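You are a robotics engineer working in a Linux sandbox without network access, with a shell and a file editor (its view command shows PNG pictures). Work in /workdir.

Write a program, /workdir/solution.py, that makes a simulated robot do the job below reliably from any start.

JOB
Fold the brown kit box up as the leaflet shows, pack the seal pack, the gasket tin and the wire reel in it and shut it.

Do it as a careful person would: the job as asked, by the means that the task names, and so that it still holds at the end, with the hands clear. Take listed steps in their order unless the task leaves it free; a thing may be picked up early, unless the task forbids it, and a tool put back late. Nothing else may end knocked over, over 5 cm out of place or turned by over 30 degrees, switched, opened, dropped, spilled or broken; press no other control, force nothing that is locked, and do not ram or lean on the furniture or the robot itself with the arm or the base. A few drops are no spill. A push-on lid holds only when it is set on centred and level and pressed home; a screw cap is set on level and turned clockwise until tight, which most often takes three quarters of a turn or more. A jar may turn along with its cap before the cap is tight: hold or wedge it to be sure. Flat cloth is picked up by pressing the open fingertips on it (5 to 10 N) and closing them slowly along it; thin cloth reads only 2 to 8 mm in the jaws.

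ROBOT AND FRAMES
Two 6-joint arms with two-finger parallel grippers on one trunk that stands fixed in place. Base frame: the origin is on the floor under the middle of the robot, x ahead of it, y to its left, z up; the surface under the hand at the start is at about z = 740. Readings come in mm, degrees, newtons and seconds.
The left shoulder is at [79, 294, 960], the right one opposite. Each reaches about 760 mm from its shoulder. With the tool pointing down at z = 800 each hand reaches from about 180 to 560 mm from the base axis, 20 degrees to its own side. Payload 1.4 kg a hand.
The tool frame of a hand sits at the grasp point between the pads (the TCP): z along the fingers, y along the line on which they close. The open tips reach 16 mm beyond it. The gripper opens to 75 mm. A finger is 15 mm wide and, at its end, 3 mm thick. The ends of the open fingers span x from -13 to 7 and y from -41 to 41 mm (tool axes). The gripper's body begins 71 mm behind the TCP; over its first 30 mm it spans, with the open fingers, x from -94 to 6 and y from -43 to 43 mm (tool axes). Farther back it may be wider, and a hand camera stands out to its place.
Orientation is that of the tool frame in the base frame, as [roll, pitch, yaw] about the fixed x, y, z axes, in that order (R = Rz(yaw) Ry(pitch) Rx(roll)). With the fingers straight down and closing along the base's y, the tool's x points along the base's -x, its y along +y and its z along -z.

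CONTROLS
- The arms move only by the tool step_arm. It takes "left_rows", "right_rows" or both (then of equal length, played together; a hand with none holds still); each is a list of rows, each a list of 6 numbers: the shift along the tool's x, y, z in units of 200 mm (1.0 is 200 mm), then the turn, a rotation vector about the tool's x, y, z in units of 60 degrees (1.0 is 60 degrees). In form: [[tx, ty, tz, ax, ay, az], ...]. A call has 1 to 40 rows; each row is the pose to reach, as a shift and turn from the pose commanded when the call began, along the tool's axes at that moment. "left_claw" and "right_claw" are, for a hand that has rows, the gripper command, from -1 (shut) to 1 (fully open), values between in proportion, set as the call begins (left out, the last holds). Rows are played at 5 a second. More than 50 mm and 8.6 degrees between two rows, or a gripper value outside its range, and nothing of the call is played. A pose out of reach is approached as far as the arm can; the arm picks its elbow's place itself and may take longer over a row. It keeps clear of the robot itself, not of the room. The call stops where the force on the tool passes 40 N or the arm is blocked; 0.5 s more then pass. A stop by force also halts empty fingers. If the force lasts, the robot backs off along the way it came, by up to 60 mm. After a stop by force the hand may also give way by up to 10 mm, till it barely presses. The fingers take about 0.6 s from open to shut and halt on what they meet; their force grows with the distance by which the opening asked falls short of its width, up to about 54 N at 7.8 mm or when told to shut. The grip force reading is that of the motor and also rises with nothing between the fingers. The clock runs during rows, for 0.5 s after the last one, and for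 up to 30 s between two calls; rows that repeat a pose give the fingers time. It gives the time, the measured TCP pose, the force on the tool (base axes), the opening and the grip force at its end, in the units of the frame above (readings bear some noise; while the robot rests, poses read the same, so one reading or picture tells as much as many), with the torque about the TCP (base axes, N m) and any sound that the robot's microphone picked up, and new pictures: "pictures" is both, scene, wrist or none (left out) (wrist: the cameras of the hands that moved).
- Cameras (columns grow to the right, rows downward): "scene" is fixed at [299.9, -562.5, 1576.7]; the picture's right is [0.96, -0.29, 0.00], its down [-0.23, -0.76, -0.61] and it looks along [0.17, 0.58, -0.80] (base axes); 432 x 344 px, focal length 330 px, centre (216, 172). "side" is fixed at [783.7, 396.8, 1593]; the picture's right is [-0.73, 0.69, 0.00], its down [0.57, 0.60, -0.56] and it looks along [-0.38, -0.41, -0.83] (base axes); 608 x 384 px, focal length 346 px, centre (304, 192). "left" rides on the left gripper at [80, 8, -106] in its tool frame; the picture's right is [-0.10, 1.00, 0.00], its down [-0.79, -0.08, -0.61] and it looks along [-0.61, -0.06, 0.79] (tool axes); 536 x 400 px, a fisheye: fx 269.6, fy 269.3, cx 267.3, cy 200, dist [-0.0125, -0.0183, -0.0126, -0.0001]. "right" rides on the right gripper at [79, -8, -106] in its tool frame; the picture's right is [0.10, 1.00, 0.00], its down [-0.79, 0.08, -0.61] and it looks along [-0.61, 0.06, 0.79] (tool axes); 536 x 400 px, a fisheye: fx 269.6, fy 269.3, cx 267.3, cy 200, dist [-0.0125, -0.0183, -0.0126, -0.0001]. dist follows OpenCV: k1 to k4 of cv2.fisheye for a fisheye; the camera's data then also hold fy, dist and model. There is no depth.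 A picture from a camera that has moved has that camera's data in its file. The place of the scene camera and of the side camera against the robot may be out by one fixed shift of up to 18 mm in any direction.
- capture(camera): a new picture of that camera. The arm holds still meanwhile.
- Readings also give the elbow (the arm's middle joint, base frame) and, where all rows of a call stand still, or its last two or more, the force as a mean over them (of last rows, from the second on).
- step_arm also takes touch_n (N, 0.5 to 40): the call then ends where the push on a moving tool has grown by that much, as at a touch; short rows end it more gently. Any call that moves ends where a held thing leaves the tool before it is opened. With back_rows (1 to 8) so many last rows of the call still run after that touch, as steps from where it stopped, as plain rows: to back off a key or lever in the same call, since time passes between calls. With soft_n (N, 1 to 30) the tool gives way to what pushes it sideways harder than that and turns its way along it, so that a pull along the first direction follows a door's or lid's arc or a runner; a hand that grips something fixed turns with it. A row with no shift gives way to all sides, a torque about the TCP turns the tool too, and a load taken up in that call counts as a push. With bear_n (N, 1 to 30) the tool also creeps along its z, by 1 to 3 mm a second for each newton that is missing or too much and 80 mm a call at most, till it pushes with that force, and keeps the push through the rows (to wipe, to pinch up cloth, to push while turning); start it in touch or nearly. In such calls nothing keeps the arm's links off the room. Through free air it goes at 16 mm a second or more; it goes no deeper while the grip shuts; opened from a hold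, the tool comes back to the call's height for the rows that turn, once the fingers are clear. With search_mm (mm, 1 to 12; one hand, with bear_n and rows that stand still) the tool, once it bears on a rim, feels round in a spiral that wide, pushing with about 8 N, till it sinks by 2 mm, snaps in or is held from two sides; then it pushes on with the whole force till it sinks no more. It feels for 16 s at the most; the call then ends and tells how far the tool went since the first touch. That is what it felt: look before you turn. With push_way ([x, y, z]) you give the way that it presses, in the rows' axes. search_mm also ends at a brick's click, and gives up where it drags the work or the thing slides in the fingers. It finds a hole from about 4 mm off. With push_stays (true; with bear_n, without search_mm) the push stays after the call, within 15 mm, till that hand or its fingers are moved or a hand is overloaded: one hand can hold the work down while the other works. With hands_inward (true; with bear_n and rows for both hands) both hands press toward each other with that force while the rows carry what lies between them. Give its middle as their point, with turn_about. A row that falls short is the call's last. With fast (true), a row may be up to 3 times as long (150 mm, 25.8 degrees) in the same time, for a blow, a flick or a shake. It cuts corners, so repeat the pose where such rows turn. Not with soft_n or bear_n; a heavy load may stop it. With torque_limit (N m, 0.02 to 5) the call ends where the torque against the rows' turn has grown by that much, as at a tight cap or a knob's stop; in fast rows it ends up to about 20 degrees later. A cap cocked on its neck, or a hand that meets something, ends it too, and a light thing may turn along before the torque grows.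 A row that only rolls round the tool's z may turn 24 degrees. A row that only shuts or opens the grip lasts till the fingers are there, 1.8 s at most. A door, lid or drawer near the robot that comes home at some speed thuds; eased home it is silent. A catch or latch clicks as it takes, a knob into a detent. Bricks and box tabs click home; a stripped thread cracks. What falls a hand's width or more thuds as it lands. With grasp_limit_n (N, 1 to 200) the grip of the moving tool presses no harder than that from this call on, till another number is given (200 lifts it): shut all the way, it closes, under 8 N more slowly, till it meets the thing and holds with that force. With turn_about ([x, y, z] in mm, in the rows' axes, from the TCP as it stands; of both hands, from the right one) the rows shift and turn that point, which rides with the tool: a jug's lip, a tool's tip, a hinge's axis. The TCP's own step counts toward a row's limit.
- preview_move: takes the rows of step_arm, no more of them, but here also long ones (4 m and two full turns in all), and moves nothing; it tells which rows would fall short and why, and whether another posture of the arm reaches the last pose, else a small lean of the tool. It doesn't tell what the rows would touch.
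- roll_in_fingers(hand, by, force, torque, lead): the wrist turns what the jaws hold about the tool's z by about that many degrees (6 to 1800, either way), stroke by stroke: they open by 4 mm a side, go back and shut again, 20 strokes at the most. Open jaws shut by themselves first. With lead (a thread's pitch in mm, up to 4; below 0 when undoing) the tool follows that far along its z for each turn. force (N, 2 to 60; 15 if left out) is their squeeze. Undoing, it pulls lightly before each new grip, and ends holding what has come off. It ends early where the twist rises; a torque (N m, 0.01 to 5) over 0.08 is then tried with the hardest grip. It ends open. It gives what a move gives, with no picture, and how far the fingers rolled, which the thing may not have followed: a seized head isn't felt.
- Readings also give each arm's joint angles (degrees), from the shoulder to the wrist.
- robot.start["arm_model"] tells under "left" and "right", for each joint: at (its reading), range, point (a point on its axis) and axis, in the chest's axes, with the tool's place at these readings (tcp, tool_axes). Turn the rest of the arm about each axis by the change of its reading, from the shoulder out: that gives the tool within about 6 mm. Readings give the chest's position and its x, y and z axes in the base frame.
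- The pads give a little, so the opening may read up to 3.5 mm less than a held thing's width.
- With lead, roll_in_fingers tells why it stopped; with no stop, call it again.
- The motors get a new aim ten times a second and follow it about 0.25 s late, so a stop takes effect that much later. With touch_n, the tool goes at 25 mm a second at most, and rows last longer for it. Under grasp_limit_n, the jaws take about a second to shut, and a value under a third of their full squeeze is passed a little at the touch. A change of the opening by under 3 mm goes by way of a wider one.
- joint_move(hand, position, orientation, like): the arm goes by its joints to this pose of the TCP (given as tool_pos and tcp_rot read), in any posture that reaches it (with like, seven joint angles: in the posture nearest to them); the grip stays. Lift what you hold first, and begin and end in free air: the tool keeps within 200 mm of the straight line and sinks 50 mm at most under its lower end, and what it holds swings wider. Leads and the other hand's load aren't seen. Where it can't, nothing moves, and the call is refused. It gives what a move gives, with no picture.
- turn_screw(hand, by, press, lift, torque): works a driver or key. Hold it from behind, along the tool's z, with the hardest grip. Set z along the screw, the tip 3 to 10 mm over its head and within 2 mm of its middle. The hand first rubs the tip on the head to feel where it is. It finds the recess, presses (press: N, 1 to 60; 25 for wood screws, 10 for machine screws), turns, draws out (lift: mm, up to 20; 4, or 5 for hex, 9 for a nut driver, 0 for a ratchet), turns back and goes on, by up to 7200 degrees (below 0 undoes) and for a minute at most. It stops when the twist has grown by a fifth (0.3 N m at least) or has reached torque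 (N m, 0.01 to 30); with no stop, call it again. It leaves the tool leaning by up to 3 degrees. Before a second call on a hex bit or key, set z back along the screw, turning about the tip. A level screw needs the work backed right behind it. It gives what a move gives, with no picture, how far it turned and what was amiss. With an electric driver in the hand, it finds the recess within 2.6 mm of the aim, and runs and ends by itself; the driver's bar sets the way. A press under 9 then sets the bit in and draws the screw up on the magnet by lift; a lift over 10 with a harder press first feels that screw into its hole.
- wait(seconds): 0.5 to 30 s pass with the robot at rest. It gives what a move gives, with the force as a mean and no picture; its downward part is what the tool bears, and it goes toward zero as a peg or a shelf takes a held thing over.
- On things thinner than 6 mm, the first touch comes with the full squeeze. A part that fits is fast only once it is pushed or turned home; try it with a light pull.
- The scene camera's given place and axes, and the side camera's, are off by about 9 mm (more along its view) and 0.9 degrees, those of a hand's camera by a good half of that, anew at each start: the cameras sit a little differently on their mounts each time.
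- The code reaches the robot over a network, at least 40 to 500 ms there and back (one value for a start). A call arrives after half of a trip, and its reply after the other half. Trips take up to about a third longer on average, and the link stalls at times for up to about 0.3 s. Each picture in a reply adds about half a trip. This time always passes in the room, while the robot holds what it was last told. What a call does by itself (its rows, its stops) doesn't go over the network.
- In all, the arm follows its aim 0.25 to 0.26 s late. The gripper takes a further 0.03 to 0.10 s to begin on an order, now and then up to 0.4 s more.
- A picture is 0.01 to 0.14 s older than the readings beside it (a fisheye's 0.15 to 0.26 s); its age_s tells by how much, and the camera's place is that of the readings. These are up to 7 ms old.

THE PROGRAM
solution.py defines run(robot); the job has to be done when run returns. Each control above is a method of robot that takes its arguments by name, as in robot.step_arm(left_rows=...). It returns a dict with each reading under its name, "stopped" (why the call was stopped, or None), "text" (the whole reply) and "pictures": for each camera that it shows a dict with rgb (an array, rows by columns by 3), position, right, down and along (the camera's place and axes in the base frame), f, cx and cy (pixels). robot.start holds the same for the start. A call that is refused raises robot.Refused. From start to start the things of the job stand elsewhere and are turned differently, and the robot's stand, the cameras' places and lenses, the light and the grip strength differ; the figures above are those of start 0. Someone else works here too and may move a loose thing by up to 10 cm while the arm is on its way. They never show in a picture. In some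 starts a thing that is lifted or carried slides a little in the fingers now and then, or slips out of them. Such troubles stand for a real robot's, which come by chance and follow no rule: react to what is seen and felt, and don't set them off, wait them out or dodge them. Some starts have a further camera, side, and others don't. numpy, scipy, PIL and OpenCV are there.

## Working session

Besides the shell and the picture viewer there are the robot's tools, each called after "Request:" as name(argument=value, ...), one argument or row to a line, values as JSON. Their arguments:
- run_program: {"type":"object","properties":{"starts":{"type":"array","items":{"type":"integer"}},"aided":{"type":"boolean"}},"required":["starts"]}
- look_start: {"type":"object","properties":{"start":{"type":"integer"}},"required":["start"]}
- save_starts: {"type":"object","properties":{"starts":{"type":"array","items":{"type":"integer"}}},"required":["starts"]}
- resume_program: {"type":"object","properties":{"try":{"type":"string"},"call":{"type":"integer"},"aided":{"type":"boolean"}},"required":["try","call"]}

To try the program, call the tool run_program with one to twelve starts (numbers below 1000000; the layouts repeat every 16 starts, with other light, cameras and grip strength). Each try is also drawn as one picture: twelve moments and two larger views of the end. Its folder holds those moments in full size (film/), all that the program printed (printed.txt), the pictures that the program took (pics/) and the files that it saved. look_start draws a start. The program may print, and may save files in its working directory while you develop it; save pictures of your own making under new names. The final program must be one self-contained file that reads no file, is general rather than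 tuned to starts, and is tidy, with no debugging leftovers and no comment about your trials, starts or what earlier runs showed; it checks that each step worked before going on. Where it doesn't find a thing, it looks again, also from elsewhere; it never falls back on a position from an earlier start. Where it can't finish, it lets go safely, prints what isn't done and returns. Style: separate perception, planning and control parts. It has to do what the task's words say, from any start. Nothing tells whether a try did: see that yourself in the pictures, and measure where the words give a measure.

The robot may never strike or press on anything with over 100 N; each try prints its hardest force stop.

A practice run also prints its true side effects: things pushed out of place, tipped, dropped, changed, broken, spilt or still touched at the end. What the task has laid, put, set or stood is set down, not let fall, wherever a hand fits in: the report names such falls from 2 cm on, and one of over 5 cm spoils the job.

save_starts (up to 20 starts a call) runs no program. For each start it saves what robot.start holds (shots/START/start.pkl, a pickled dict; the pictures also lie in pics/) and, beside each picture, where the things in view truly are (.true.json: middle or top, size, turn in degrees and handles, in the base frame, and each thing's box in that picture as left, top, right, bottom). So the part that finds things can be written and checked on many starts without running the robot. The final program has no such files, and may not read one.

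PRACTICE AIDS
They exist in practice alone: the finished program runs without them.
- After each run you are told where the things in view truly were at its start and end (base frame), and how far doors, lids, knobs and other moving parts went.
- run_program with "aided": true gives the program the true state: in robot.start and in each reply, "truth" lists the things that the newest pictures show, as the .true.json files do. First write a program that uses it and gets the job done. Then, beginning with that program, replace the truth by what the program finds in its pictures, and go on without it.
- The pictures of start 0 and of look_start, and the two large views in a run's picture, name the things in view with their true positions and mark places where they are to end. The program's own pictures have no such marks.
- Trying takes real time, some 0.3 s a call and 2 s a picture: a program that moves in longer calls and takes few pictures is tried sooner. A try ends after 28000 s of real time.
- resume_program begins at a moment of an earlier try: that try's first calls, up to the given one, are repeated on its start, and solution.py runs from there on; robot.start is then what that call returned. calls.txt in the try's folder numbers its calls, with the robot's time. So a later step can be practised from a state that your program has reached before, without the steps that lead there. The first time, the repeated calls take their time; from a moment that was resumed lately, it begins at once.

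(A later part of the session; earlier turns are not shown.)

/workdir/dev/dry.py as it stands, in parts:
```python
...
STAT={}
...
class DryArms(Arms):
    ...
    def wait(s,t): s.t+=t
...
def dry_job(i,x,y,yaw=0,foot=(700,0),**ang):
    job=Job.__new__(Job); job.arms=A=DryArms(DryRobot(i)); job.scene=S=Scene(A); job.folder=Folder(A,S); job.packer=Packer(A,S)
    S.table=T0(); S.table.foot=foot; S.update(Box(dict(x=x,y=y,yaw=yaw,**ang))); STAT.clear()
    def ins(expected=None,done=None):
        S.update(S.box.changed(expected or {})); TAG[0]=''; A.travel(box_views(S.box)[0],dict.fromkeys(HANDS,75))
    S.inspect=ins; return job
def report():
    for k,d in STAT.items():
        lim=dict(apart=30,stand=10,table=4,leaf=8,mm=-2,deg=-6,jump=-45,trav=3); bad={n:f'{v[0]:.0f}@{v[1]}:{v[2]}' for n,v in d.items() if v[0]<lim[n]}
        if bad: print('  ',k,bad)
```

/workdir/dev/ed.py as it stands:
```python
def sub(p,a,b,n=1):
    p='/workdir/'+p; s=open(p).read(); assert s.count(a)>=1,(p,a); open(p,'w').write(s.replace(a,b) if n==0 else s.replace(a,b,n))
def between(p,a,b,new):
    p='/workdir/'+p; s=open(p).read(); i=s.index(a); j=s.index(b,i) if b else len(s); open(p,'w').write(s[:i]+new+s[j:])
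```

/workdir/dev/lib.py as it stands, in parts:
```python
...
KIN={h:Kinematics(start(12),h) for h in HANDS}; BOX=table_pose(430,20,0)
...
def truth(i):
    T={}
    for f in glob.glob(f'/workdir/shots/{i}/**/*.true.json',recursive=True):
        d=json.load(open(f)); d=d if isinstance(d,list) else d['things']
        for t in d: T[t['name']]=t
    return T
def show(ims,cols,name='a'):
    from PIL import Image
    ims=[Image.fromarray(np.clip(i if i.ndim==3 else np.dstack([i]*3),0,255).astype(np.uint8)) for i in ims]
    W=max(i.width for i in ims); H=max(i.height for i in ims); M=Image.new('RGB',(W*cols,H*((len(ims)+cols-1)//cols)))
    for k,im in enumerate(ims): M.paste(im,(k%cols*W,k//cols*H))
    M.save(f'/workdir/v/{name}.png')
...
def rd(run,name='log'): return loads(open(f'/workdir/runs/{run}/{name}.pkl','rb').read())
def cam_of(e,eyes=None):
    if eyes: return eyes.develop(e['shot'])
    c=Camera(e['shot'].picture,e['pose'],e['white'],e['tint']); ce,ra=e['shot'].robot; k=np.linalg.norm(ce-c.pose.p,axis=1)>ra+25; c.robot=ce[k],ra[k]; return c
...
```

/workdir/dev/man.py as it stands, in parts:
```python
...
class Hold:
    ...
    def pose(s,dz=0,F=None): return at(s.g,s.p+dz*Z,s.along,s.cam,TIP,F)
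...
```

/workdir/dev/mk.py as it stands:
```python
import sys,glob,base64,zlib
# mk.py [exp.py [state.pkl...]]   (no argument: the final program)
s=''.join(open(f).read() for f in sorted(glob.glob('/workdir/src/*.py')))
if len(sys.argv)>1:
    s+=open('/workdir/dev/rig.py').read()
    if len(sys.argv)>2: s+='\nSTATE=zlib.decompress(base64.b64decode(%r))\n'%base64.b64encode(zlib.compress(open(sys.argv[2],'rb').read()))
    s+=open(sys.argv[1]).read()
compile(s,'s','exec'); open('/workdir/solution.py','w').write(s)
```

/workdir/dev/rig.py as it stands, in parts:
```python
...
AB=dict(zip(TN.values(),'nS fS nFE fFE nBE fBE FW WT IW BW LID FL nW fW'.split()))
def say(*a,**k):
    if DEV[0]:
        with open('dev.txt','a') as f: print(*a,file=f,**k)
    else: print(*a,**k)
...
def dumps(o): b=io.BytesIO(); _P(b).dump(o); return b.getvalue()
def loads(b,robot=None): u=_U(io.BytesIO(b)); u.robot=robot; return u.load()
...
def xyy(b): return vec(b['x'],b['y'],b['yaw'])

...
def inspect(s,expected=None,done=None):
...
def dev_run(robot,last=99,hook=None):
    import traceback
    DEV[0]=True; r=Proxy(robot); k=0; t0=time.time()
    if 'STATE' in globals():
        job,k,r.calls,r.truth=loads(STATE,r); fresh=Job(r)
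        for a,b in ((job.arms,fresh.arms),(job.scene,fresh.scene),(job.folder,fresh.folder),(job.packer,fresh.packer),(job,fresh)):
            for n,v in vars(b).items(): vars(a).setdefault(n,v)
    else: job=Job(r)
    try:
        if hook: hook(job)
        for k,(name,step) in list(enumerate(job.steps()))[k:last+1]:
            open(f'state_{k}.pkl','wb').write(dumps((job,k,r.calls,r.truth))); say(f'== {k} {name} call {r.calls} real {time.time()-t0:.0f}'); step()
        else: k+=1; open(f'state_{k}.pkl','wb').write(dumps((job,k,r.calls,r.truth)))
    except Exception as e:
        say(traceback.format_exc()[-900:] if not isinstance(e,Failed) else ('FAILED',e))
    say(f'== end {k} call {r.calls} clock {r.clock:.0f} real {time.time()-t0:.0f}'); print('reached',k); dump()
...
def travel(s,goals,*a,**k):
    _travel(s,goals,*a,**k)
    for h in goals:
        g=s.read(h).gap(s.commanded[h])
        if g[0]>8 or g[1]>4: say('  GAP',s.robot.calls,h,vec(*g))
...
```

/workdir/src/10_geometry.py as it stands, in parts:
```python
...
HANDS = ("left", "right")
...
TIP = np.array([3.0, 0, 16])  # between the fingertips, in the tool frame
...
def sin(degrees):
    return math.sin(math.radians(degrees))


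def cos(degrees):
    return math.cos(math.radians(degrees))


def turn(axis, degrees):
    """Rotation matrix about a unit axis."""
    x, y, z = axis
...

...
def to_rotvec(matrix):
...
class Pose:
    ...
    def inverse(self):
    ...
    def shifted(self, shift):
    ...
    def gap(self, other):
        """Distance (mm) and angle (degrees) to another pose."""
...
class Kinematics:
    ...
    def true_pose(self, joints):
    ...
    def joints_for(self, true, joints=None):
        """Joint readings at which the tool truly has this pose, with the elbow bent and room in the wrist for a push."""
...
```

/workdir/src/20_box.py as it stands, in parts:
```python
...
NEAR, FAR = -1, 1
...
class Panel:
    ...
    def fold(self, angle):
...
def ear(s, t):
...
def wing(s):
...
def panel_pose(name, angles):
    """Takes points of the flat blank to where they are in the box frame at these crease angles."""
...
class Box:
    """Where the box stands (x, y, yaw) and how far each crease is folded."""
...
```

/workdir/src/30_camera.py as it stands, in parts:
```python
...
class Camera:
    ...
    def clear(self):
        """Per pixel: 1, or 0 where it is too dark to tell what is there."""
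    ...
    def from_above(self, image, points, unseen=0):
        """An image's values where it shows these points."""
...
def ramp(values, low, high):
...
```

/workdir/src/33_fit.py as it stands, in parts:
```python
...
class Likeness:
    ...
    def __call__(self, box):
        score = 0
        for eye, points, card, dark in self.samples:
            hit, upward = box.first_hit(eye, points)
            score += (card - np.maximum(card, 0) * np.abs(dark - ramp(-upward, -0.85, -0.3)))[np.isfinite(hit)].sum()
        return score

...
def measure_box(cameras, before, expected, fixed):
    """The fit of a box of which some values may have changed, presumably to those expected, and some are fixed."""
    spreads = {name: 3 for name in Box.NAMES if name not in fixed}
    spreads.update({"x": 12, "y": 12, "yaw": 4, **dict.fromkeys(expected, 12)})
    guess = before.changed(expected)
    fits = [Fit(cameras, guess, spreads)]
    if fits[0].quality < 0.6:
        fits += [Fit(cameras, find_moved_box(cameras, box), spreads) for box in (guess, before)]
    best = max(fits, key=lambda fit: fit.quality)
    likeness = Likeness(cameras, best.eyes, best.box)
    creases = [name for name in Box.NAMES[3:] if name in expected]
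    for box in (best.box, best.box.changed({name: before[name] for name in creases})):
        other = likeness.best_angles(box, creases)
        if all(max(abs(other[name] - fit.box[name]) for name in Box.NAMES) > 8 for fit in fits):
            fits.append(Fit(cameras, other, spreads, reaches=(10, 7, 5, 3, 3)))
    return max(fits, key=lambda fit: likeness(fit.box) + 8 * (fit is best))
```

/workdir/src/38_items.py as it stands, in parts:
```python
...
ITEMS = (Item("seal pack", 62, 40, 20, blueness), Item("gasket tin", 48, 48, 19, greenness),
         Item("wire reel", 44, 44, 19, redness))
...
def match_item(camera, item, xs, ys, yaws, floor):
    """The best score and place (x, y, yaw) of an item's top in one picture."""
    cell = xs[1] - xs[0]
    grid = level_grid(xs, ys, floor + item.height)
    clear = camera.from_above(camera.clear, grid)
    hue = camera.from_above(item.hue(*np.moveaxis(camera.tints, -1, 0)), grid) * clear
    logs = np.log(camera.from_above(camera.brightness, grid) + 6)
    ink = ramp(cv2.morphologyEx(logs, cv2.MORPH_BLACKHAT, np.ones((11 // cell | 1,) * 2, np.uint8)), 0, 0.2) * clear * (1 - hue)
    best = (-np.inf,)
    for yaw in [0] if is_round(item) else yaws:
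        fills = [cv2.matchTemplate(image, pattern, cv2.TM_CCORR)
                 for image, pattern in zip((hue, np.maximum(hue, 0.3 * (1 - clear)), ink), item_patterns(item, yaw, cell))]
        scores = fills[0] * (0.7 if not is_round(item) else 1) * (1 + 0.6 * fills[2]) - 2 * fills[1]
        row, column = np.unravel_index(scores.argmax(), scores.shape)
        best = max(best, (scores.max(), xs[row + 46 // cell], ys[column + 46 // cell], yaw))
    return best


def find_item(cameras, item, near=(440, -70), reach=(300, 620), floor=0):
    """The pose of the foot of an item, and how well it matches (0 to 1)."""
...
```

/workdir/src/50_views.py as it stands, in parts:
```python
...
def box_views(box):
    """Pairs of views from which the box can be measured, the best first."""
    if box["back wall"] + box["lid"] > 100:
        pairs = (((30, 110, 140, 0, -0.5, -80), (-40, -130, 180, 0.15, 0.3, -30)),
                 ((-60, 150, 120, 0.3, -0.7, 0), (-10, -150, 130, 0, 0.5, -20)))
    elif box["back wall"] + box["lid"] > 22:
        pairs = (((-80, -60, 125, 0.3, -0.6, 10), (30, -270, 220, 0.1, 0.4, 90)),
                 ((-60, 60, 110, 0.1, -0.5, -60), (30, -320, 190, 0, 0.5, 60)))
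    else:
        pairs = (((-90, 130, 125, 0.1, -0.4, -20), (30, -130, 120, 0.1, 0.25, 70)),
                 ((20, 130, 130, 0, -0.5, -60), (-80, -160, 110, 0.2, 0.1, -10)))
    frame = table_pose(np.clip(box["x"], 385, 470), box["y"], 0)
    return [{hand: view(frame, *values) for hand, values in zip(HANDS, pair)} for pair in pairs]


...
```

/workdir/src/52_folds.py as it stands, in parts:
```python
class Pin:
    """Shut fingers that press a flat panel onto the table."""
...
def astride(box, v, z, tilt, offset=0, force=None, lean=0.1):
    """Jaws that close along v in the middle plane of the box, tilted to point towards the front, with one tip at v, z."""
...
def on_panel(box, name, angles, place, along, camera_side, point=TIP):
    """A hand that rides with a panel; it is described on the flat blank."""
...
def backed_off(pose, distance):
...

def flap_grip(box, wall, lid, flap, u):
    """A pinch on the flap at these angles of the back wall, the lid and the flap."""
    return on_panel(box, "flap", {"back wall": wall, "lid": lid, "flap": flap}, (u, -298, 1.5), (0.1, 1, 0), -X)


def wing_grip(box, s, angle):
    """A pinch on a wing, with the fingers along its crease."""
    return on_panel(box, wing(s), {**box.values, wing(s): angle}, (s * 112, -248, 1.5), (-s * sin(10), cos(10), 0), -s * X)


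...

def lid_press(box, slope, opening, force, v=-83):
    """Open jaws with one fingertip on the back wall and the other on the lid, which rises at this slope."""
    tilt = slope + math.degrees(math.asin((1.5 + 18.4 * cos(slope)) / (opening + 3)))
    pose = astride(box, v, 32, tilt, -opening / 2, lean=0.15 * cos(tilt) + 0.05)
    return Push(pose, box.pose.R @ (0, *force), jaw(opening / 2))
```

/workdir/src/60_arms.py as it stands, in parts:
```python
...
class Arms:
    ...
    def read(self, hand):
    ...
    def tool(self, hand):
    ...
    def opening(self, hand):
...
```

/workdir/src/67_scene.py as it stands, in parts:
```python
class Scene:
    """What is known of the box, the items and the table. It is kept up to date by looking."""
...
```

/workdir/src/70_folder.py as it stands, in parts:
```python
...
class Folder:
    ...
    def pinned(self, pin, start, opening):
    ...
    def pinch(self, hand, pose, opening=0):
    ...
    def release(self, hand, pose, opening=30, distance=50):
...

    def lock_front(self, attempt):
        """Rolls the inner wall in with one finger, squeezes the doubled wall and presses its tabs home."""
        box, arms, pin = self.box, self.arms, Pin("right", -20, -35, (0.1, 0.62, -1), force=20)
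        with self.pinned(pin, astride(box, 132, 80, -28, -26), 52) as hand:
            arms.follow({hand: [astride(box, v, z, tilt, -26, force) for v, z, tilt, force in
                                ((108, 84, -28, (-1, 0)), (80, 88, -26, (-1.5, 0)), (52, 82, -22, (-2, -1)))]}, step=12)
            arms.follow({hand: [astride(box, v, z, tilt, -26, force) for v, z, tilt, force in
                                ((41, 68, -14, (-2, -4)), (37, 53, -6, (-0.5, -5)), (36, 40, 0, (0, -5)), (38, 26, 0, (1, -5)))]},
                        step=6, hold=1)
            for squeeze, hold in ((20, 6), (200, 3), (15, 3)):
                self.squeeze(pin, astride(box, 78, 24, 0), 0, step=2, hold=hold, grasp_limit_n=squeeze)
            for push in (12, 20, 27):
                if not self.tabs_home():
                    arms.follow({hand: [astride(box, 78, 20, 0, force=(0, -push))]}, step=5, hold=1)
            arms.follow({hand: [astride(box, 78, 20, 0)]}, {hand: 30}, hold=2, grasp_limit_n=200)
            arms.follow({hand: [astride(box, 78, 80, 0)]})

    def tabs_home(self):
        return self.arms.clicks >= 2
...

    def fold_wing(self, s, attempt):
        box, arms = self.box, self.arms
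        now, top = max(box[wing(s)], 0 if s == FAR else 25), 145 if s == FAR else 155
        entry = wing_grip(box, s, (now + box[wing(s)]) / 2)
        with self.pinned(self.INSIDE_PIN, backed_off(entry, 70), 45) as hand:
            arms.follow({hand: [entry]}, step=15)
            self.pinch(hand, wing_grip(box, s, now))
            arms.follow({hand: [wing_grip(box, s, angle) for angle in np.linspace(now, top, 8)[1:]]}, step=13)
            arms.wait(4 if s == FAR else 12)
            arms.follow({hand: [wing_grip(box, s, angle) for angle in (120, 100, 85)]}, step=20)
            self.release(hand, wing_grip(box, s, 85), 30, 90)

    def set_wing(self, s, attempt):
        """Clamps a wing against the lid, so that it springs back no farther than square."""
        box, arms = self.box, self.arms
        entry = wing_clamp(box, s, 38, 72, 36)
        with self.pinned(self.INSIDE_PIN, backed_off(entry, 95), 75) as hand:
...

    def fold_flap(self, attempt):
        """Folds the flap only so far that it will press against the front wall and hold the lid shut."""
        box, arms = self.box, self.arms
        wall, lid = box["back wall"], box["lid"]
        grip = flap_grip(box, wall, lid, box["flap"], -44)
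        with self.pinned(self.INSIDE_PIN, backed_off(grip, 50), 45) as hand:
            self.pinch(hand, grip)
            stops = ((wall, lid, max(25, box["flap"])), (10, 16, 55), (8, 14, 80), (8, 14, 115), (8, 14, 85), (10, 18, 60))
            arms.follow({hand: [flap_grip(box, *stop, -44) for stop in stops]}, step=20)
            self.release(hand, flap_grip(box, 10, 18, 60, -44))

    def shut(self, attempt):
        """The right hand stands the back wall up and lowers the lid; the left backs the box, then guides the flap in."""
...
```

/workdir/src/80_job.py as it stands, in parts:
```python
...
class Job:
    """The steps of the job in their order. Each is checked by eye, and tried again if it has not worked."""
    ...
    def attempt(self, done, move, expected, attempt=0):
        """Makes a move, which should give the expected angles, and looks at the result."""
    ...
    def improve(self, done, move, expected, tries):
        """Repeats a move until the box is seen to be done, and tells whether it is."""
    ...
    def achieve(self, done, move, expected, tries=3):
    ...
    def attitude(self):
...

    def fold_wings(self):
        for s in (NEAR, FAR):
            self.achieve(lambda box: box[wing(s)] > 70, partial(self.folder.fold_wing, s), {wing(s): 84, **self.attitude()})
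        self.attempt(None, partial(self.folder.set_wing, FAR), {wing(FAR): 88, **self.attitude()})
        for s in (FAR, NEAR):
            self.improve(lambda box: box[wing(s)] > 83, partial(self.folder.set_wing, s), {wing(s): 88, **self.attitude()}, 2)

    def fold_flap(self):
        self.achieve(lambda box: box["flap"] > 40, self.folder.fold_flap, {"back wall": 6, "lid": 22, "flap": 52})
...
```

```bash
cd /workdir; cat > /tmp/a.py <<'E'
exec(open('/workdir/dev/lib.py').read())
lock={'near side':89,'far side':89,'front wall':90,'wall top':80,'inner wall':99}
K=KIN['right']
for x in (415,475):
  for flip,leans in ((1,(0,10,20,35)),(-1,(30,45))):
   for bw,lid in ((15,15),(27,21),(45,25),(60,30)):
    out=[]
    for lean in leans:
      box=Box(dict(lock,x=x,y=25,**{'back wall':bw,'lid':lid})); q=None; s=FAR; r=[]
      for a in ((0,80,156) if flip>0 else (75,120,156)):
        P=on_panel(box, wing(s), {**box.values, wing(s): a}, (s * 112, -248, 1.5), (-s * sin(lean), cos(lean), 0), -s * X*flip)
        q=K.joints_for(P,q); r.append('%.0f(%.0f)'%(q[5],K.true_pose(q).gap(P)[1]))
      out.append(f'L{lean}: '+' '.join(r))
    print(x,flip,bw+lid,' | '.join(out))
E
python3 /tmp/a.py
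```

```text
415 1 30 L0: -13(0) -86(0) -116(24) | L10: -27(18) -82(0) -116(18) | L20: -27(26) -79(0) -116(12) | L35: -29(38) -75(0) -116(3)
415 1 48 L0: -0(0) -71(0) -116(23) | L10: -14(21) -69(0) -116(18) | L20: -11(26) -67(0) -116(12) | L35: -3(37) -63(1) -116(5)
415 1 70 L0: 14(4) -57(0) -116(15) | L10: 43(39) -55(2) -116(11) | L20: 40(41) -53(7) -116(7) | L35: 38(47) -52(15) -116(3)
415 1 90 L0: 24(15) -48(10) -116(5) | L10: 75(56) -48(16) -116(2) | L20: 71(58) -48(23) -116(0) | L35: 67(62) -51(32) -114(0)
415 -1 30 L30: 95(0) 68(0) 45(0) | L45: 100(0) 76(0) 56(0)
415 -1 48 L30: 109(0) 75(0) 45(0) | L45: 113(3) 81(0) 52(0)
415 -1 70 L30: 116(11) 85(0) 49(0) | L45: 116(20) 92(0) 52(0)
415 -1 90 L30: 116(28) 96(3) 55(0) | L45: 116(36) 101(5) 55(0)
475 1 30 L0: 4(11) -86(0) -116(24) | L10: 4(21) -82(0) -116(18) | L20: 3(31) -79(1) -116(12) | L35: 2(45) -74(5) -116(4)
475 1 48 L0: 9(11) -72(0) -116(24) | L10: 9(20) -69(3) -116(19) | L20: 9(30) -67(6) -116(14) | L35: 9(45) -65(12) -116(7)
475 1 70 L0: 17(16) -58(8) -116(18) | L10: 98(103) 116(146) 116(82) | L20: 93(102) 116(150) 116(84) | L35: 89(101) 65(155) 116(88)
475 1 90 L0: 23(26) -53(21) -116(9) | L10: 24(35) -54(27) -116(6) | L20: 112(114) 116(165) 116(101) | L35: 109(110) 116(172) 116(104)
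475 -1 30 L30: 97(2) 69(0) 46(0) | L45: 101(5) 76(0) 56(0)
475 -1 48 L30: 109(5) 74(0) 44(0) | L45: 113(11) 80(0) 51(0)
475 -1 70 L30: 116(16) 82(0) 46(0) | L45: 116(24) 88(0) 49(0)
475 -1 90 L30: 116(48) 111(22) 51(0) | L45: 116(52) 108(17) 50(0)
```

```bash
cd /workdir; cat >> dev/rig.py <<'E'
TR=[]
def trace(job,names,cam='scene',split=False):
    A=job.arms; r=A.robot; orig=A.follow; first=[]
    def snap(tag):
        c=r.calls; pic=r.capture(camera=cam)['pictures'][cam]['rgb']; T=r.box(c+1); TR.append(pic); B=job.scene.box.pose.inverse()
        if not first: first.append(xyy(r.box()))
        say(f'  T{len(TR)-1} [{c}] {tag}',' '.join(f"{AB[n]}{T[n]:.0f}" for n in names if n in T),'d',xyy(r.box())-first[0],'z%.0f'%(r.truth['brown kit box']['centre'][2]-741),
            *[f"{h[0].upper()} {B(A.tool(h)(TIP)).round()} w{A.opening(h):.0f} F{np.round(A.readings[h+'_contact_force'])}" for h in HANDS if B(A.tool(h)(TIP))[2]<160])
        open('trace.pkl','wb').write(dumps(TR))
    def follow(paths,openings=None,step=30,hold=0,**o):
        n=max(len(p) for p in paths.values()); tag=sys._getframe(1).f_code.co_name
        if tag in ('travel','withdraw','pin','unpin'): return orig(paths,openings,step,hold,**o)
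        for k in range(n if split and n else 1):
            try: orig({h:p[k:k+1] for h,p in paths.items()} if split else paths,openings,step,hold if not split or k>=n-1 else 0,**o)
            finally: snap(tag)
    A.follow=follow
_ins2=Scene.inspect
def inspect2(s,*a,**k):
    _ins2(s,*a,**k)
    if JOB: r=s.arms.robot; f=vars(s.arms).pop('follow',None); open(f'at_{r.calls}.pkl','wb').write(dumps((*JOB,r.calls,r.truth))); f and setattr(s.arms,'follow',f)
Scene.inspect=inspect2; JOB=[]
E
python3 - <<'E'
exec(open('/workdir/dev/ed.py').read())
sub('dev/rig.py',"        if hook: hook(job)\n","        JOB[:]=job,k\n        if hook: hook(job)\n")
sub('dev/rig.py',"            open(f'state_{k}.pkl','wb').write(dumps((job,k,r.calls,r.truth))); say(","            JOB[:]=job,k; save(f'state_{k}'); say(")
sub('dev/rig.py',"else: k+=1; open(f'state_{k}.pkl','wb').write(dumps((job,k,r.calls,r.truth)))","else: k+=1; JOB[:]=job,k; save(f'state_{k}')")
between('dev/rig.py',"    if JOB: r=s.arms.robot","Scene.inspect=inspect2","""    if JOB: save(f'at_{s.arms.robot.calls}')
def save(name):
    A=JOB[0].arms; r=A.robot; f=vars(A).pop('follow',None); open(name+'.pkl','wb').write(dumps((*JOB,r.calls,r.truth)))
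    if f: A.follow=f
""")
E
cat > dev/e.py <<'E'
def run(robot):
    def hook(job):
        trace(job,['back wall','lid','flap','near wing','far wing','near side','far side'],split=True); job.folder.shut(0)
    dev_run(robot,last=0,hook=hook)
E
python3 dev/mk.py dev/e.py runs/057_start0/state_12.pkl
```

```text
(no output)
```

Request:
resume_program(
  try="057_start0",
  call=438,
  aided=true,
)

```text
start 0: the program crashed; ended at 1176 s after 0 calls; force stops 0; side effects: none; picture: runs/058_start0/film.png
truly, at the start (base frame, mm): brown kit box middle [478.0, 70.0, 741.0], turned 166.0 degrees; seal pack middle [410.0, 310.0, 750.0], turned 142.0 degrees; brown kit box inside top [478.0, 69.0, 743.0], turned 166.0 degrees; gasket tin middle [625.0, 303.0, 749.0], turned -106.0 degrees; wire reel middle [470.0, -361.0, 749.0], turned 126.0 degrees; brown kit box right lid wing middle [331.0, -110.0, 741.0], turned to 0.0 degrees (shut 90.0, open 0.0); brown kit box right front ear middle [396.0, 201.0, 741.0], turned to -0.0 degrees (shut 90.0, open 0.0); brown kit box right back ear middle [346.0, -6.0, 741.0], turned to 0.0 degrees (shut 90.0, open 0.0); brown kit box right side middle [370.0, 97.0, 741.0], turned to 0.0 degrees (shut 90.0, open 0.0); brown kit box lid middle [429.0, -131.0, 741.0], turned to -0.0 degrees (shut 90.0, open 0.0); brown kit box back wall middle [453.0, -33.0, 741.0], turned to -0.0 degrees (shut 90.0, open 0.0); brown kit box lid flap middle [407.0, -225.0, 741.0], turned to 0.0 degrees (shut 90.0, open 0.0); brown kit box front wall middle [503.0, 174.0, 741.0], turned to -0.0 degrees (shut 90.0, open 0.0); brown kit box wall top middle [510.0, 201.0, 741.0], turned to -0.0 degrees (shut 90.0, open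 0.0); brown kit box inner wall middle [516.0, 227.0, 741.0], turned to -0.0 degrees (shut 90.0, open 0.0); brown kit box left lid wing middle [527.0, -158.0, 741.0], turned to 0.0 degrees (shut 90.0, open 0.0)
truly, at the end (base frame, mm): brown kit box middle [474.0, 33.0, 741.0], turned 178.0 degrees; seal pack middle [443.0, 57.0, 753.0], turned 178.0 degrees; brown kit box inside top [474.0, 31.0, 743.0], turned 178.0 degrees; gasket tin middle [517.0, 54.0, 752.0], turned -129.0 degrees; wire reel middle [485.0, -9.0, 752.0], turned -178.0 degrees; brown kit box right back ear middle [408.0, -45.0, 770.0], turned to 88.0 degrees (shut 90.0, open 0.0); brown kit box right side middle [384.0, 35.0, 766.0], turned to 80.2 degrees (shut 90.0, open 0.0); brown kit box lid flap middle [466.0, -240.0, 833.0], turned to 55.9 degrees (shut 90.0, open 0.0); brown kit box right lid wing middle [384.0, -159.0, 800.0], turned to 84.2 degrees (shut 90.0, open 0.0); brown kit box back wall middle [471.0, -73.0, 745.0], turned to 9.2 degrees (shut 90.0, open 0.0); brown kit box left back ear middle [536.0, -53.0, 771.0], turned to 77.7 degrees (shut 90.0, open 0.0); brown kit box right front ear middle [415.0, 115.0, 771.0], turned to 85.6 degrees (shut 90.0, open 0.0); brown kit box lid middle [468.0, -167.0, 781.0], turned to 15.4 degrees (shut 90.0, open 0.0); brown kit box inner wall middle [477.0, 125.0, 796.0], turned to 67.5 degrees (shut 90.0, open 0.0); brown kit box left lid wing middle [553.0, -165.0, 799.0], turned to 80.3 degrees (shut 90.0, open 0.0); brown kit box left side middle [565.0, 30.0, 766.0], turned to 79.1 degrees (shut 90.0, open 0.0)
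truly, parts that move: brown kit box right lid wing turns from 90 (shut) to 0 (open) degrees: 0 at the start, 0 to 141.8 on the way, 84.2 at the end; brown kit box right front ear turns from 90 (shut) to 0 (open) degrees: -0 at the start, -1.6 to 146.9 on the way, 85.6 at the end; brown kit box right back ear turns from 90 (shut) to 0 (open) degrees: 0 at the start, -1.6 to 156.1 on the way, 88 at the end; brown kit box right side turns from 90 (shut) to 0 (open) degrees: 0 at the start, 0 to 135.1 on the way, 80.2 at the end; brown kit box lid turns from 90 (shut) to 0 (open) degrees: -0 at the start, -0.1 to 84.8 on the way, 15.4 at the end; brown kit box back wall turns from 90 (shut) to 0 (open) degrees: -0 at the start, -1.8 to 56.7 on the way, 9.2 at the end; brown kit box lid flap turns from 90 (shut) to 0 (open) degrees: 0 at the start, -16.3 to 64.5 on the way, 55.9 at the end; brown kit box front wall turns from 90 (shut) to 0 (open) degrees: -0 at the start, -0.6 to 94.1 on the way, 48.8 at the end
Traceback (most recent call last):
  File "solution.py", line 2234, in run
    dev_run(robot,last=0,hook=hook)
    ~~~~~~~^^^^^^^^^^^^^^^^^^^^^^^^
  File "solution.py", line 2181, in dev_run
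    job,k,r.calls,r.truth=loads(STATE,r); fresh=Job(r)
                                                ~~~^^^
  File "solution.py", line 1961, in __init__
    self.arms = Arms(robot)
                ~~~~^^^^^^^
  File "solution.py", line 1355, in __init__
    kinematics.mount = self.read(hand).inverse() @ Camera(robot.start["pictures"][hand]).pose
                                                          ~~~~~~~~~~~~~~~~~~~~~~~^^^^^^
KeyError: 'left'
```

```bash
cd /workdir; python3 - <<'E'
exec(open('/workdir/dev/ed.py').read())
between('dev/rig.py',"        job,k,r.calls,r.truth=loads(STATE,r); fresh","    else: job=Job(r)","""        job,k,r.calls,r.truth=loads(STATE,r)
        for o,d in DEFAULTS(job):
            for n,v in d.items(): vars(o).setdefault(n,v)
""")
open('/workdir/dev/rig.py','a').write("def DEFAULTS(job): return []\n")
sub('src/52_folds.py','''def flap_grip(''','''ROLL = ("front wall", "wall top", "inner wall")
ROLL_OPENING = 46


def on_inner_wall(box, angles, reach, force=None, gap=2):
    """The inner one of two fingertips on the outside of the inner wall, this far from its crease."""
    _, v, z = panel_pose("inner wall", dict(zip(ROLL, angles)))((0, 137.4 + reach, -gap))
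    return astride(box, v, z, -28, -ROLL_OPENING / 2, force)


def behind_front(box, v, z, tilt, force=None):
    """The outer one of two fingertips behind the front wall, while the inner one is over the inner wall."""
    return astride(box, v, z, tilt, ROLL_OPENING / 2, force)


def flap_grip(''')
between('src/52_folds.py','def wing_grip','def lid_press','''def wing_grip(box, s, angle, flipped=False):
    """A pinch on a wing from its front end. Flipped, the hand is turned over, which suits the end of the far wing's fold."""
    lean, camera_side = (40, s) if flipped else (10, -s)
    return on_panel(box, wing(s), {**box.values, wing(s): angle}, (s * (110 if flipped else 112), -245 if flipped else -248, 1.5),
                    (-s * sin(lean), cos(lean), 0), camera_side * X)


''')
p='src/70_folder.py'
between(p,'    def lock_front','            for squeeze, hold in','''    def lock_front(self, attempt):
        """Creases the wall top, rolls the inner wall in, squeezes the doubled wall and presses its tabs home."""
        box, arms, pin = self.box, self.arms, Pin("right", -20, -35, (0.1, 0.62, -1), force=20)
        wall, bend = box["front wall"], box["wall top"] + box["inner wall"]
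        top = min(bend, 55)
        if wall + bend < 145:
            path = [on_inner_wall(box, (wall, top, bend - top), 18, gap=gap) for gap in (25, 4)]
            path += [on_inner_wall(box, (front, top + more, bend - top), 18, force) for front, more, force in
                     (((wall + 90) / 2, 5, (-1.5, 0)), (90, 12, (-2.5, -1)))]
            path += [on_inner_wall(box, *stop) for stop in
                     (((92, 75, 5), 17, (-2.5, -6)), *[((92, 95, 8), 16, (-2, -11))] * 10, ((92, 80, 8), 19, (-2, -4)))]
        else:
            path = [behind_front(box, 88 + 36 * cos(wall), z, -45) for z in (60, 25)] + [behind_front(box, 84.5, 30, -45, (-3, 0))]
        with self.pinned(pin, path[0].shifted(25 * Z), ROLL_OPENING) as hand:
            arms.follow({hand: path}, step=7)
            arms.follow({hand: [behind_front(box, 84.5, *stop) for stop in ((34, -30, (-2.5, -3)), (31, -16, (-1, -4.5)), (27, 0, (0, -5)))]},
                        step=6, hold=1)
''')
between(p,'    def fold_wing','    def fold_flap','''    def fold_wing(self, s, attempt):
        """Pinches a wing and folds it as far over as the hand can turn."""
        box, arms = self.box, self.arms
        flipped = s == FAR and box[wing(s)] > 60
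        now, top = max(box[wing(s)], 0 if s == FAR else 25), 145 if s == FAR and not flipped else 158
        grip = partial(wing_grip, box, s, flipped=flipped)
        entry = grip((now + box[wing(s)]) / 2)
        with self.pinned(self.INSIDE_PIN, backed_off(entry, 70), 45 if now < 60 else 36) as hand:
            arms.follow({hand: [entry]}, step=15)
            self.pinch(hand, grip(now))
            arms.follow({hand: [grip(angle) for angle in np.linspace(now, top, 8)[1:]]}, step=13)
            arms.wait(8)
            arms.follow({hand: [grip(angle) for angle in (120, 100, 85)]}, step=20)
            self.release(hand, grip(85), 30, 70)

''')
between('src/80_job.py','    def fold_wings','    def fold_flap','''    def fold_wings(self):
        for s, rest in ((NEAR, 86), (FAR, 80)):
            self.achieve(lambda box: box[wing(s)] > 70, partial(self.folder.fold_wing, s), {wing(s): rest, **self.attitude()})
        self.attempt(None, partial(self.folder.fold_wing, FAR), {wing(FAR): 86, **self.attitude()})
        for s in (FAR, NEAR):
            self.improve(lambda box: box[wing(s)] > 82, partial(self.folder.fold_wing, s), {wing(s): 86, **self.attitude()}, 2)

''')
sub('src/50_views.py','''(((-80, -60, 125, 0.3, -0.6, 10), (30, -270, 220, 0.1, 0.4, 90)),
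                 ((-60, 60, 110, 0.1, -0.5, -60), (30, -320, 190, 0, 0.5, 60)))''','''(((-40, 20, 140, 0.1, -0.6, -50), (-80, -250, 200, 0.3, 0.15, 0)),
                 ((-80, -60, 125, 0.3, -0.6, 10), (20, -250, 240, 0.2, 0.2, 70)))''')
p='src/33_fit.py'
sub(p,'''            score += (card - np.maximum(card, 0) * np.abs(dark - ramp(-upward, -0.85, -0.3)))[np.isfinite(hit)].sum()''',
'''            amiss = np.abs(dark - np.clip(dark, ramp(-upward, -0.4, -0.15), ramp(-upward, -0.95, -0.7)))
            score += (card - np.maximum(card, 0) * amiss)[np.isfinite(hit)].sum()''')
sub(p,'key=lambda fit: likeness(fit.box) + 8 * (fit is best))','key=lambda fit: likeness(fit.box) + 1.5 * (fit.matched - fit.missed) + 10 * (fit is best))')
E
cat > /tmp/a.py <<'E'
exec(open('/workdir/dev/dry.py').read())
sides={'near side':80,'far side':80}; ears={ear(s,t):87 for s in(-1,1) for t in(-1,1)}; lid0={'lid':11,'flap':17}
lock={**ears,'near side':89,'far side':89,'front wall':90,'wall top':80,'inner wall':99}; W={'near wing':87,'far wing':85}
for x in (412,475):
  for st in ({'front wall':52,'wall top':35,'inner wall':5},{'front wall':52,'wall top':55,'inner wall':50}):
    j=dry_job(12,x,25,foot=(x+135,0),**sides,**ears,**lid0,**st); j.folder.lock_front(0); print(x,'lock',st); report()
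  for st in ({**lock,'back wall':30,'lid':23,'near wing':86,'far wing':79},{**lock,'back wall':6,'lid':22,'flap':52,**W}):
    j=dry_job(12,x,25,foot=(x+135,0),**st)
    for v in box_views(j.scene.box): j.arms.travel(v,dict.fromkeys(HANDS,75))
    print(x,st.get('back wall')); report()
    for s in (FAR,NEAR): STAT.clear(); j.folder.fold_wing(s,0); j.scene.inspect(); print(' wing',s); report()
E
python3 /tmp/a.py
cat > dev/e.py <<'E'
def run(robot):
    def hook(job):
        trace(job,['front wall','wall top','inner wall','near front ear','near side','far side'],split=False); job.folder.lock_front(0); del job.arms.follow
        job.scene.inspect({'front wall':90,'wall top':80,'inner wall':99}); JOB[1]=7
    dev_run(robot,hook=hook,last=10)
E
python3 dev/mk.py dev/e.py runs/057_start12/state_7.pkl
```

```text
412 lock {'front wall': 52, 'wall top': 35, 'inner wall': 5}
412 lock {'front wall': 52, 'wall top': 55, 'inner wall': 50}
412 30
 wing 1
   fold_wing {'deg': '-9@221:goal'}
   ? {'trav': '-5@0:t0/18'}
 wing -1
   ? {'trav': '-5@0:t0/14'}
412 6
 wing 1
   ? {'trav': '-5@0:t0/14'}
 wing -1
   ? {'trav': '-5@0:t0/19'}
475 lock {'front wall': 52, 'wall top': 35, 'inner wall': 5}
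475 lock {'front wall': 52, 'wall top': 55, 'inner wall': 50}
475 30
 wing 1
   fold_wing {'deg': '-17@221:goal'}
   ? {'trav': '-5@0:t0/20'}
 wing -1
   ? {'trav': '-5@0:t0/14'}
475 6
 wing 1
   ? {'trav': '-5@0:t0/19'}
 wing -1
   ? {'trav': '-5@0:t0/19'}
```

```bash
cd /workdir; cat >> dev/rig.py <<'E'
def traced(method,names,cam='scene',split=False,times=1):
    f=getattr(Folder,method); n=[0]
    def g(s,*a):
        n[0]+=1
        if n[0]<=times: trace(JOB[0],names,cam,split)
        try: return f(s,*a)
        finally: vars(s.arms).pop('follow',None)
    setattr(Folder,method,g)
E
cat > dev/e.py <<'E'
def run(robot):
    traced('lock_front',['front wall','wall top','inner wall','near front ear','near side','far side'])
    traced('shut',['back wall','lid','flap','near wing','far wing','near side','far side'],split=True)
    Job.shut=lambda s: s.attempt(None,s.folder.shut,{"back wall": 88, "lid": 94, "flap": 85})
    dev_run(robot)
E
python3 dev/mk.py dev/e.py runs/057_start12/state_7.pkl
```

```text
(no output)
```

Request:
resume_program(
  try="057_start12",
  call=213,
  aided=true,
)

```text
start 12: the program ran to its end; ended at 756 s after 73 calls; force stops 0; side effects: none; picture: runs/059_start12/film.png
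truly, at the start (base frame, mm): brown kit box middle [424.0, 27.0, 741.0], turned -175.0 degrees; seal pack middle [353.0, 302.0, 750.0], turned 137.0 degrees; brown kit box inside top [425.0, 25.0, 743.0], turned -175.0 degrees; gasket tin middle [560.0, 323.0, 749.0], turned 17.0 degrees; wire reel middle [328.0, -395.0, 749.0], turned -145.0 degrees; brown kit box right back ear middle [322.0, -88.0, 741.0], turned to 0.0 degrees (shut 90.0, open 0.0); brown kit box right side middle [314.0, 18.0, 741.0], turned to 0.0 degrees (shut 90.0, open 0.0); diaphragm middle [370.0, 575.0, 751.0], turned -90.0 degrees; brown kit box right lid wing middle [341.0, -191.0, 741.0], turned to 0.0 degrees (shut 90.0, open 0.0); scrap tray middle [430.0, 435.0, 752.0], turned -90.0 degrees; brown kit box back wall middle [433.0, -79.0, 741.0], turned to -0.0 degrees (shut 90.0, open 0.0); ring nut middle [325.0, 670.0, 748.0], turned -90.0 degrees; brown kit box right front ear middle [305.0, 125.0, 741.0], turned to -0.0 degrees (shut 90.0, open 0.0); brown kit box lid middle [441.0, -180.0, 741.0], turned to 0.0 degrees (shut 90.0, open 0.0); brown kit box front wall middle [416.0, 133.0, 741.0], turned to -0.0 degrees (shut 90.0, open 0.0); torn diaphragm middle [500.0, 575.0, 751.0], turned -90.0 degrees
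truly, at the end (base frame, mm): brown kit box middle [421.0, 41.0, 742.0], turned -178.0 degrees; seal pack middle [353.0, 302.0, 750.0], turned 137.0 degrees; brown kit box inside top [421.0, 39.0, 743.0], turned -178.0 degrees; gasket tin middle [560.0, 323.0, 749.0], turned 17.0 degrees; wire reel middle [328.0, -395.0, 749.0], turned -145.0 degrees; brown kit box right lid wing middle [327.0, -168.0, 771.0], turned to 0.0 degrees (shut 90.0, open 0.0); brown kit box inner wall middle [417.0, 171.0, 772.0], turned to 0.0 degrees (shut 90.0, open 0.0); brown kit box right back ear middle [360.0, -44.0, 770.0], turned to 79.7 degrees (shut 90.0, open 0.0); brown kit box left front ear middle [482.0, 126.0, 772.0], turned to 81.2 degrees (shut 90.0, open 0.0); brown kit box lid middle [428.0, -161.0, 770.0], turned to 17.2 degrees (shut 90.0, open 0.0); brown kit box wall top middle [417.0, 171.0, 745.0], turned to 91.7 degrees (shut 90.0, open 0.0); brown kit box front wall middle [417.0, 147.0, 742.0], turned to -0.0 degrees (shut 90.0, open 0.0); brown kit box back wall middle [425.0, -65.0, 743.0], turned to 2.9 degrees (shut 90.0, open 0.0); brown kit box right front ear middle [326.0, 145.0, 766.0], turned to -0.8 degrees (shut 90.0, open 0.0); brown kit box lid flap middle [431.0, -249.0, 809.0], turned to 16.7 degrees (shut 90.0, open 0.0); brown kit box right side middle [330.0, 38.0, 766.0], turned to 80.1 degrees (shut 90.0, open 0.0)
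truly, parts that move: brown kit box right back ear turns from 90 (shut) to 0 (open) degrees: 0 at the start, -2.4 to 136.8 on the way, 79.7 at the end; brown kit box right side turns from 90 (shut) to 0 (open) degrees: 0 at the start, 0 to 135.5 on the way, 80.1 at the end; brown kit box right lid wing turns from 90 (shut) to 0 (open) degrees: 0 at the start, 0 to 0 on the way, 0 at the end; brown kit box back wall turns from 90 (shut) to 0 (open) degrees: -0 at the start, -0.9 to 23.2 on the way, 2.9 at the end; brown kit box right front ear turns from 90 (shut) to 0 (open) degrees: -0 at the start, -3.4 to 1.3 on the way, -0.8 at the end; brown kit box lid turns from 90 (shut) to 0 (open) degrees: 0 at the start, 0 to 76.2 on the way, 17.2 at the end; brown kit box front wall turns from 90 (shut) to 0 (open) degrees: -0 at the start, -0.1 to 2.4 on the way, -0 at the end; brown kit box inner wall turns from 90 (shut) to 0 (open) degrees: 0 at the start, -0.5 to 7.4 on the way, 0 at the end
reached 7
```

```bash
cd /workdir; sed -n 438,462p runs/057_start0/calls.txt | tr '\n' ';'; sed -n '/^def back_wall_up/,/^def [a-z_]*[^3](/p' dev/man.py | head -40; grep -n "^def " dev/man.py | tail -14; cat > /tmp/a.py <<'E'
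exec(open('/workdir/dev/lib.py').read())
ims=[cv2.imread(f'/workdir/runs/057_start0/film/{n}.png')[...,::-1] for n in ('10_1223s','11_1398s')]
L=rd('057_start2'); ims.append(L[-1]['shot'].picture['rgb']); show(ims,3)
E
python3 /tmp/a.py
```

```text
438 1180.5 s capture;439 1190.0 s step_arm;440 1192.9 s step_arm;441 1194.4 s step_arm;442 1195.9 s step_arm;443 1199.9 s step_arm;444 1201.4 s step_arm;445 1207.1 s wait;446 1208.2 s step_arm;447 1209.6 s step_arm;448 1211.0 s step_arm;449 1212.2 s step_arm;450 1214.6 s step_arm;451 1217.2 s step_arm;452 1218.8 s step_arm;453 1220.9 s step_arm;454 1223.0 s step_arm;455 1224.3 s step_arm;456 1226.3 s step_arm;457 1227.8 s step_arm;458 1231.3 s step_arm;459 1235.1 s step_arm;460 1236.8 s step_arm;461 1237.0 s capture;462 1237.3 s capture;def back_wall_up(g):
    h='right'; cams=('side','right')
    P=lambda v,z,t,w,F=None: at(g,(0,v,z),(.15,sin(t),-cos(t)),(-1,0,0),(3,-w/2,16),F and (0,)+F)
    w=42
    g.travel({h:P(-300,45,76,0)},{h:0}); g.follow({h:[P(-280,26,76,0),P(-205,24,76,0)]}); g.follow({h:[P(-205,24,76,w)]},{h:w},step=7)
    g.follow({h:[P(v,z,t,w,F) for v,z,t,F in ((-150,26,76,(1,0)),(-122,28,75,(2,-.5)),(-101,31,74,(3.5,-1)),(-83,33,72,(5,-1.5)))]},step=10); print(g.st(h,(3,-w/2,16)),end=' '); g.peek('up')
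    for t in (62,54,50):
        g.follow({h:[P(-83,33,t,w,(5,-4))]},step=8); print(g.st(h,(3,-w/2,16)),end=' '); g.peek(t); retruth(g)
    g.wait(5)
def tuck(g):
155:def fold_wings(g):
163:def fold_flap(g,top=135):
168:def lid_point(g,bw,lid,tilt,F=None,r=130,gap=0):
171:def raise_back(g):
177:def squeeze_flap(g,w=16,hold=3):
187:def shut(g):
199:def wing_jaws(g,s,A,beta,w,a,back=0,v=-247):
203:def squeeze_wing(g,s,w=15,hold=3):
210:def ease_sides(g):
215:def fold_flap2(g,top=115):
220:def back_wall_up(g):
229:def tuck(g):
246:def tuck2(g):
264:def tuck3(g):
```

View /workdir/v/a.png

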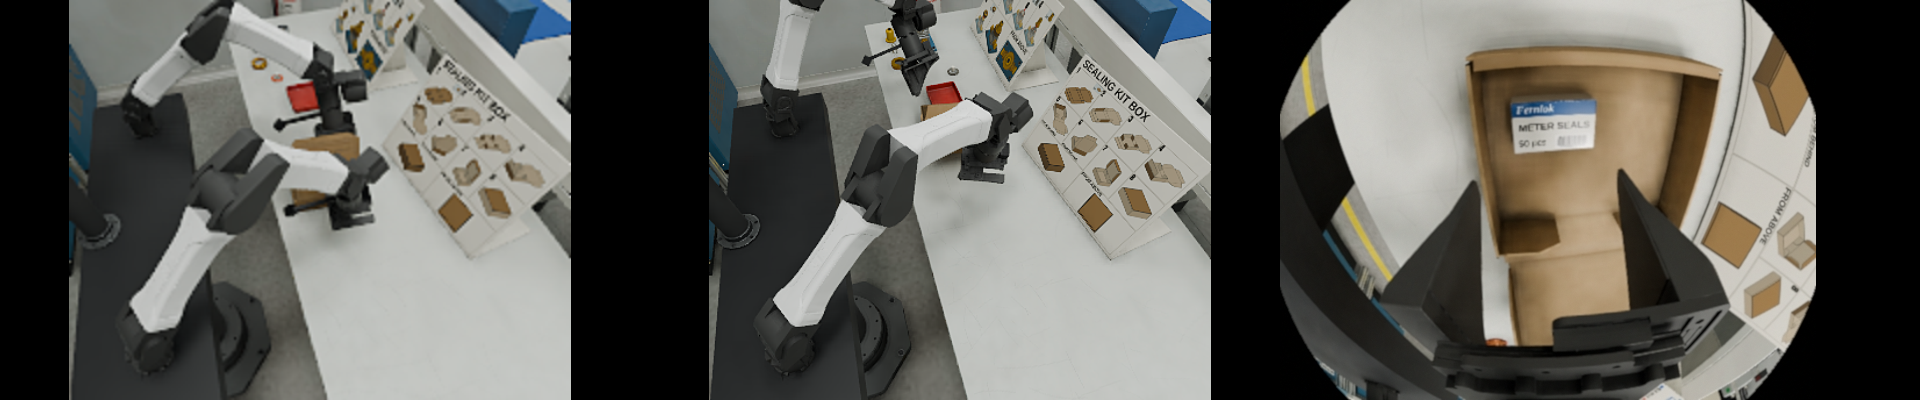

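```bash
cd /workdir; python3 - <<'E'
exec(open('/workdir/dev/ed.py').read())
sub('src/38_items.py','''    best = (-np.inf,)
    for yaw in [0] if''','''    ink -= cv2.GaussianBlur(ramp(camera.from_above(camera.card, grid), -0.5, 0.5), (0, 0), 3 / cell)
    best = (-np.inf,)
    for yaw in [0] if''')
E
cat > /tmp/a.py <<'E'
exec(open('/workdir/dev/lib.py').read())
for run in ('057_start2','057_start0','057_start3','057_start5','057_start11','056_start12'):
    L=rd(run); seen=set()
    for e in L:
        t=e['truth'].get('seal pack')
        if not t or t['call']!=e['call'] or np.linalg.norm(e['tool'].p[:2]-t['centre'][:2])>60: continue
        c=cam_of(e); p,m=find_item([c],ITEMS[0],t['centre'][:2],(130,130)); print(run,e['call'],(p.p[:2]-t['centre'][:2]).round(),round((to_rotvec(p.R)[2]-t['yaw'])%360),'%.2f'%m,end=' | ')
    print()
E
python3 /tmp/a.py
```

```text
057_start2 11 [12. -3.] 0 0.87 | 057_start2 381 [ 9. -6.] 358 0.77 | 057_start2 392 [ -1. -12.] 358 0.82 | 057_start2 394 [  1. -11.] 358 0.85 | 057_start2 396 [  0. -12.] 358 0.84 | 057_start2 407 [ -2. -12.] 358 0.82 | 057_start2 409 [  0. -11.] 358 0.84 | 057_start2 411 [ -1. -12.] 358 0.82 | 057_start2 422 [ -1. -12.] 358 0.82 | 057_start2 424 [  1. -11.] 358 0.84 | 057_start2 426 [  0. -12.] 358 0.84 | 057_start2 437 [ -1. -11.] 358 0.82 | 057_start2 439 [  1. -10.] 358 0.84 | 057_start2 441 [  0. -12.] 358 0.84 | 057_start2 452 [ -1. -12.] 358 0.82 | 
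057_start0 2 [-4. -5.] 0 0.18 | 057_start0 11 [-8.  1.] 0 0.88 | 057_start0 398 [-10.   3.] 0 0.83 | 057_start0 409 [-8.  0.] 0 0.78 | 057_start0 422 [-8.  1.] 0 0.89 | 057_start0 461 [-10.  -2.] 1 0.87 | 057_start0 488 [-10.  -2.] 359 0.88 | 057_start0 515 [-9. -2.] 0 0.89 | 
057_start3 11 [-3. -2.] 359 0.72 | 057_start3 17 [-6. -5.] 359 0.84 | 057_start3 28 [-2.  1.] 0 0.89 | 
057_start5 11 [-23.   5.] 178 0.78 | 057_start5 17 [ 0. -7.] 358 0.77 | 057_start5 19 [-1. -9.] 0 0.81 | 057_start5 30 [ 5. -5.] 359 0.84 | 
057_start11 11 [ 4. -5.] 358 0.86 | 057_start11 17 [10. -4.] 0 0.84 | 057_start11 29 [ 7. -3.] 359 0.89 | 
056_start12 11 [-3. -3.] 359 0.82 | 056_start12 18 [  7. -12.] 1 0.28 | 056_start12 316 [-8.  1.] 359 0.62 | 056_start12 323 [-7.  0.] 360 0.85 | 056_start12 326 [-7.  2.] 360 0.85 | 056_start12 340 [-7.  0.] 1 0.80 | 056_start12 343 [-7.  0.] 1 0.82 | 056_start12 345 [-8. -2.] 359 0.82 | 056_start12 351 [-8. -2.] 359 0.81 | 056_start12 354 [-7.  0.] 1 0.83 | 056_start12 360 [-8. -2.] 359 0.81 | 056_start12 363 [-7.  0.] 1 0.83 | 056_start12 369 [-8. -2.] 1 0.80 | 
```

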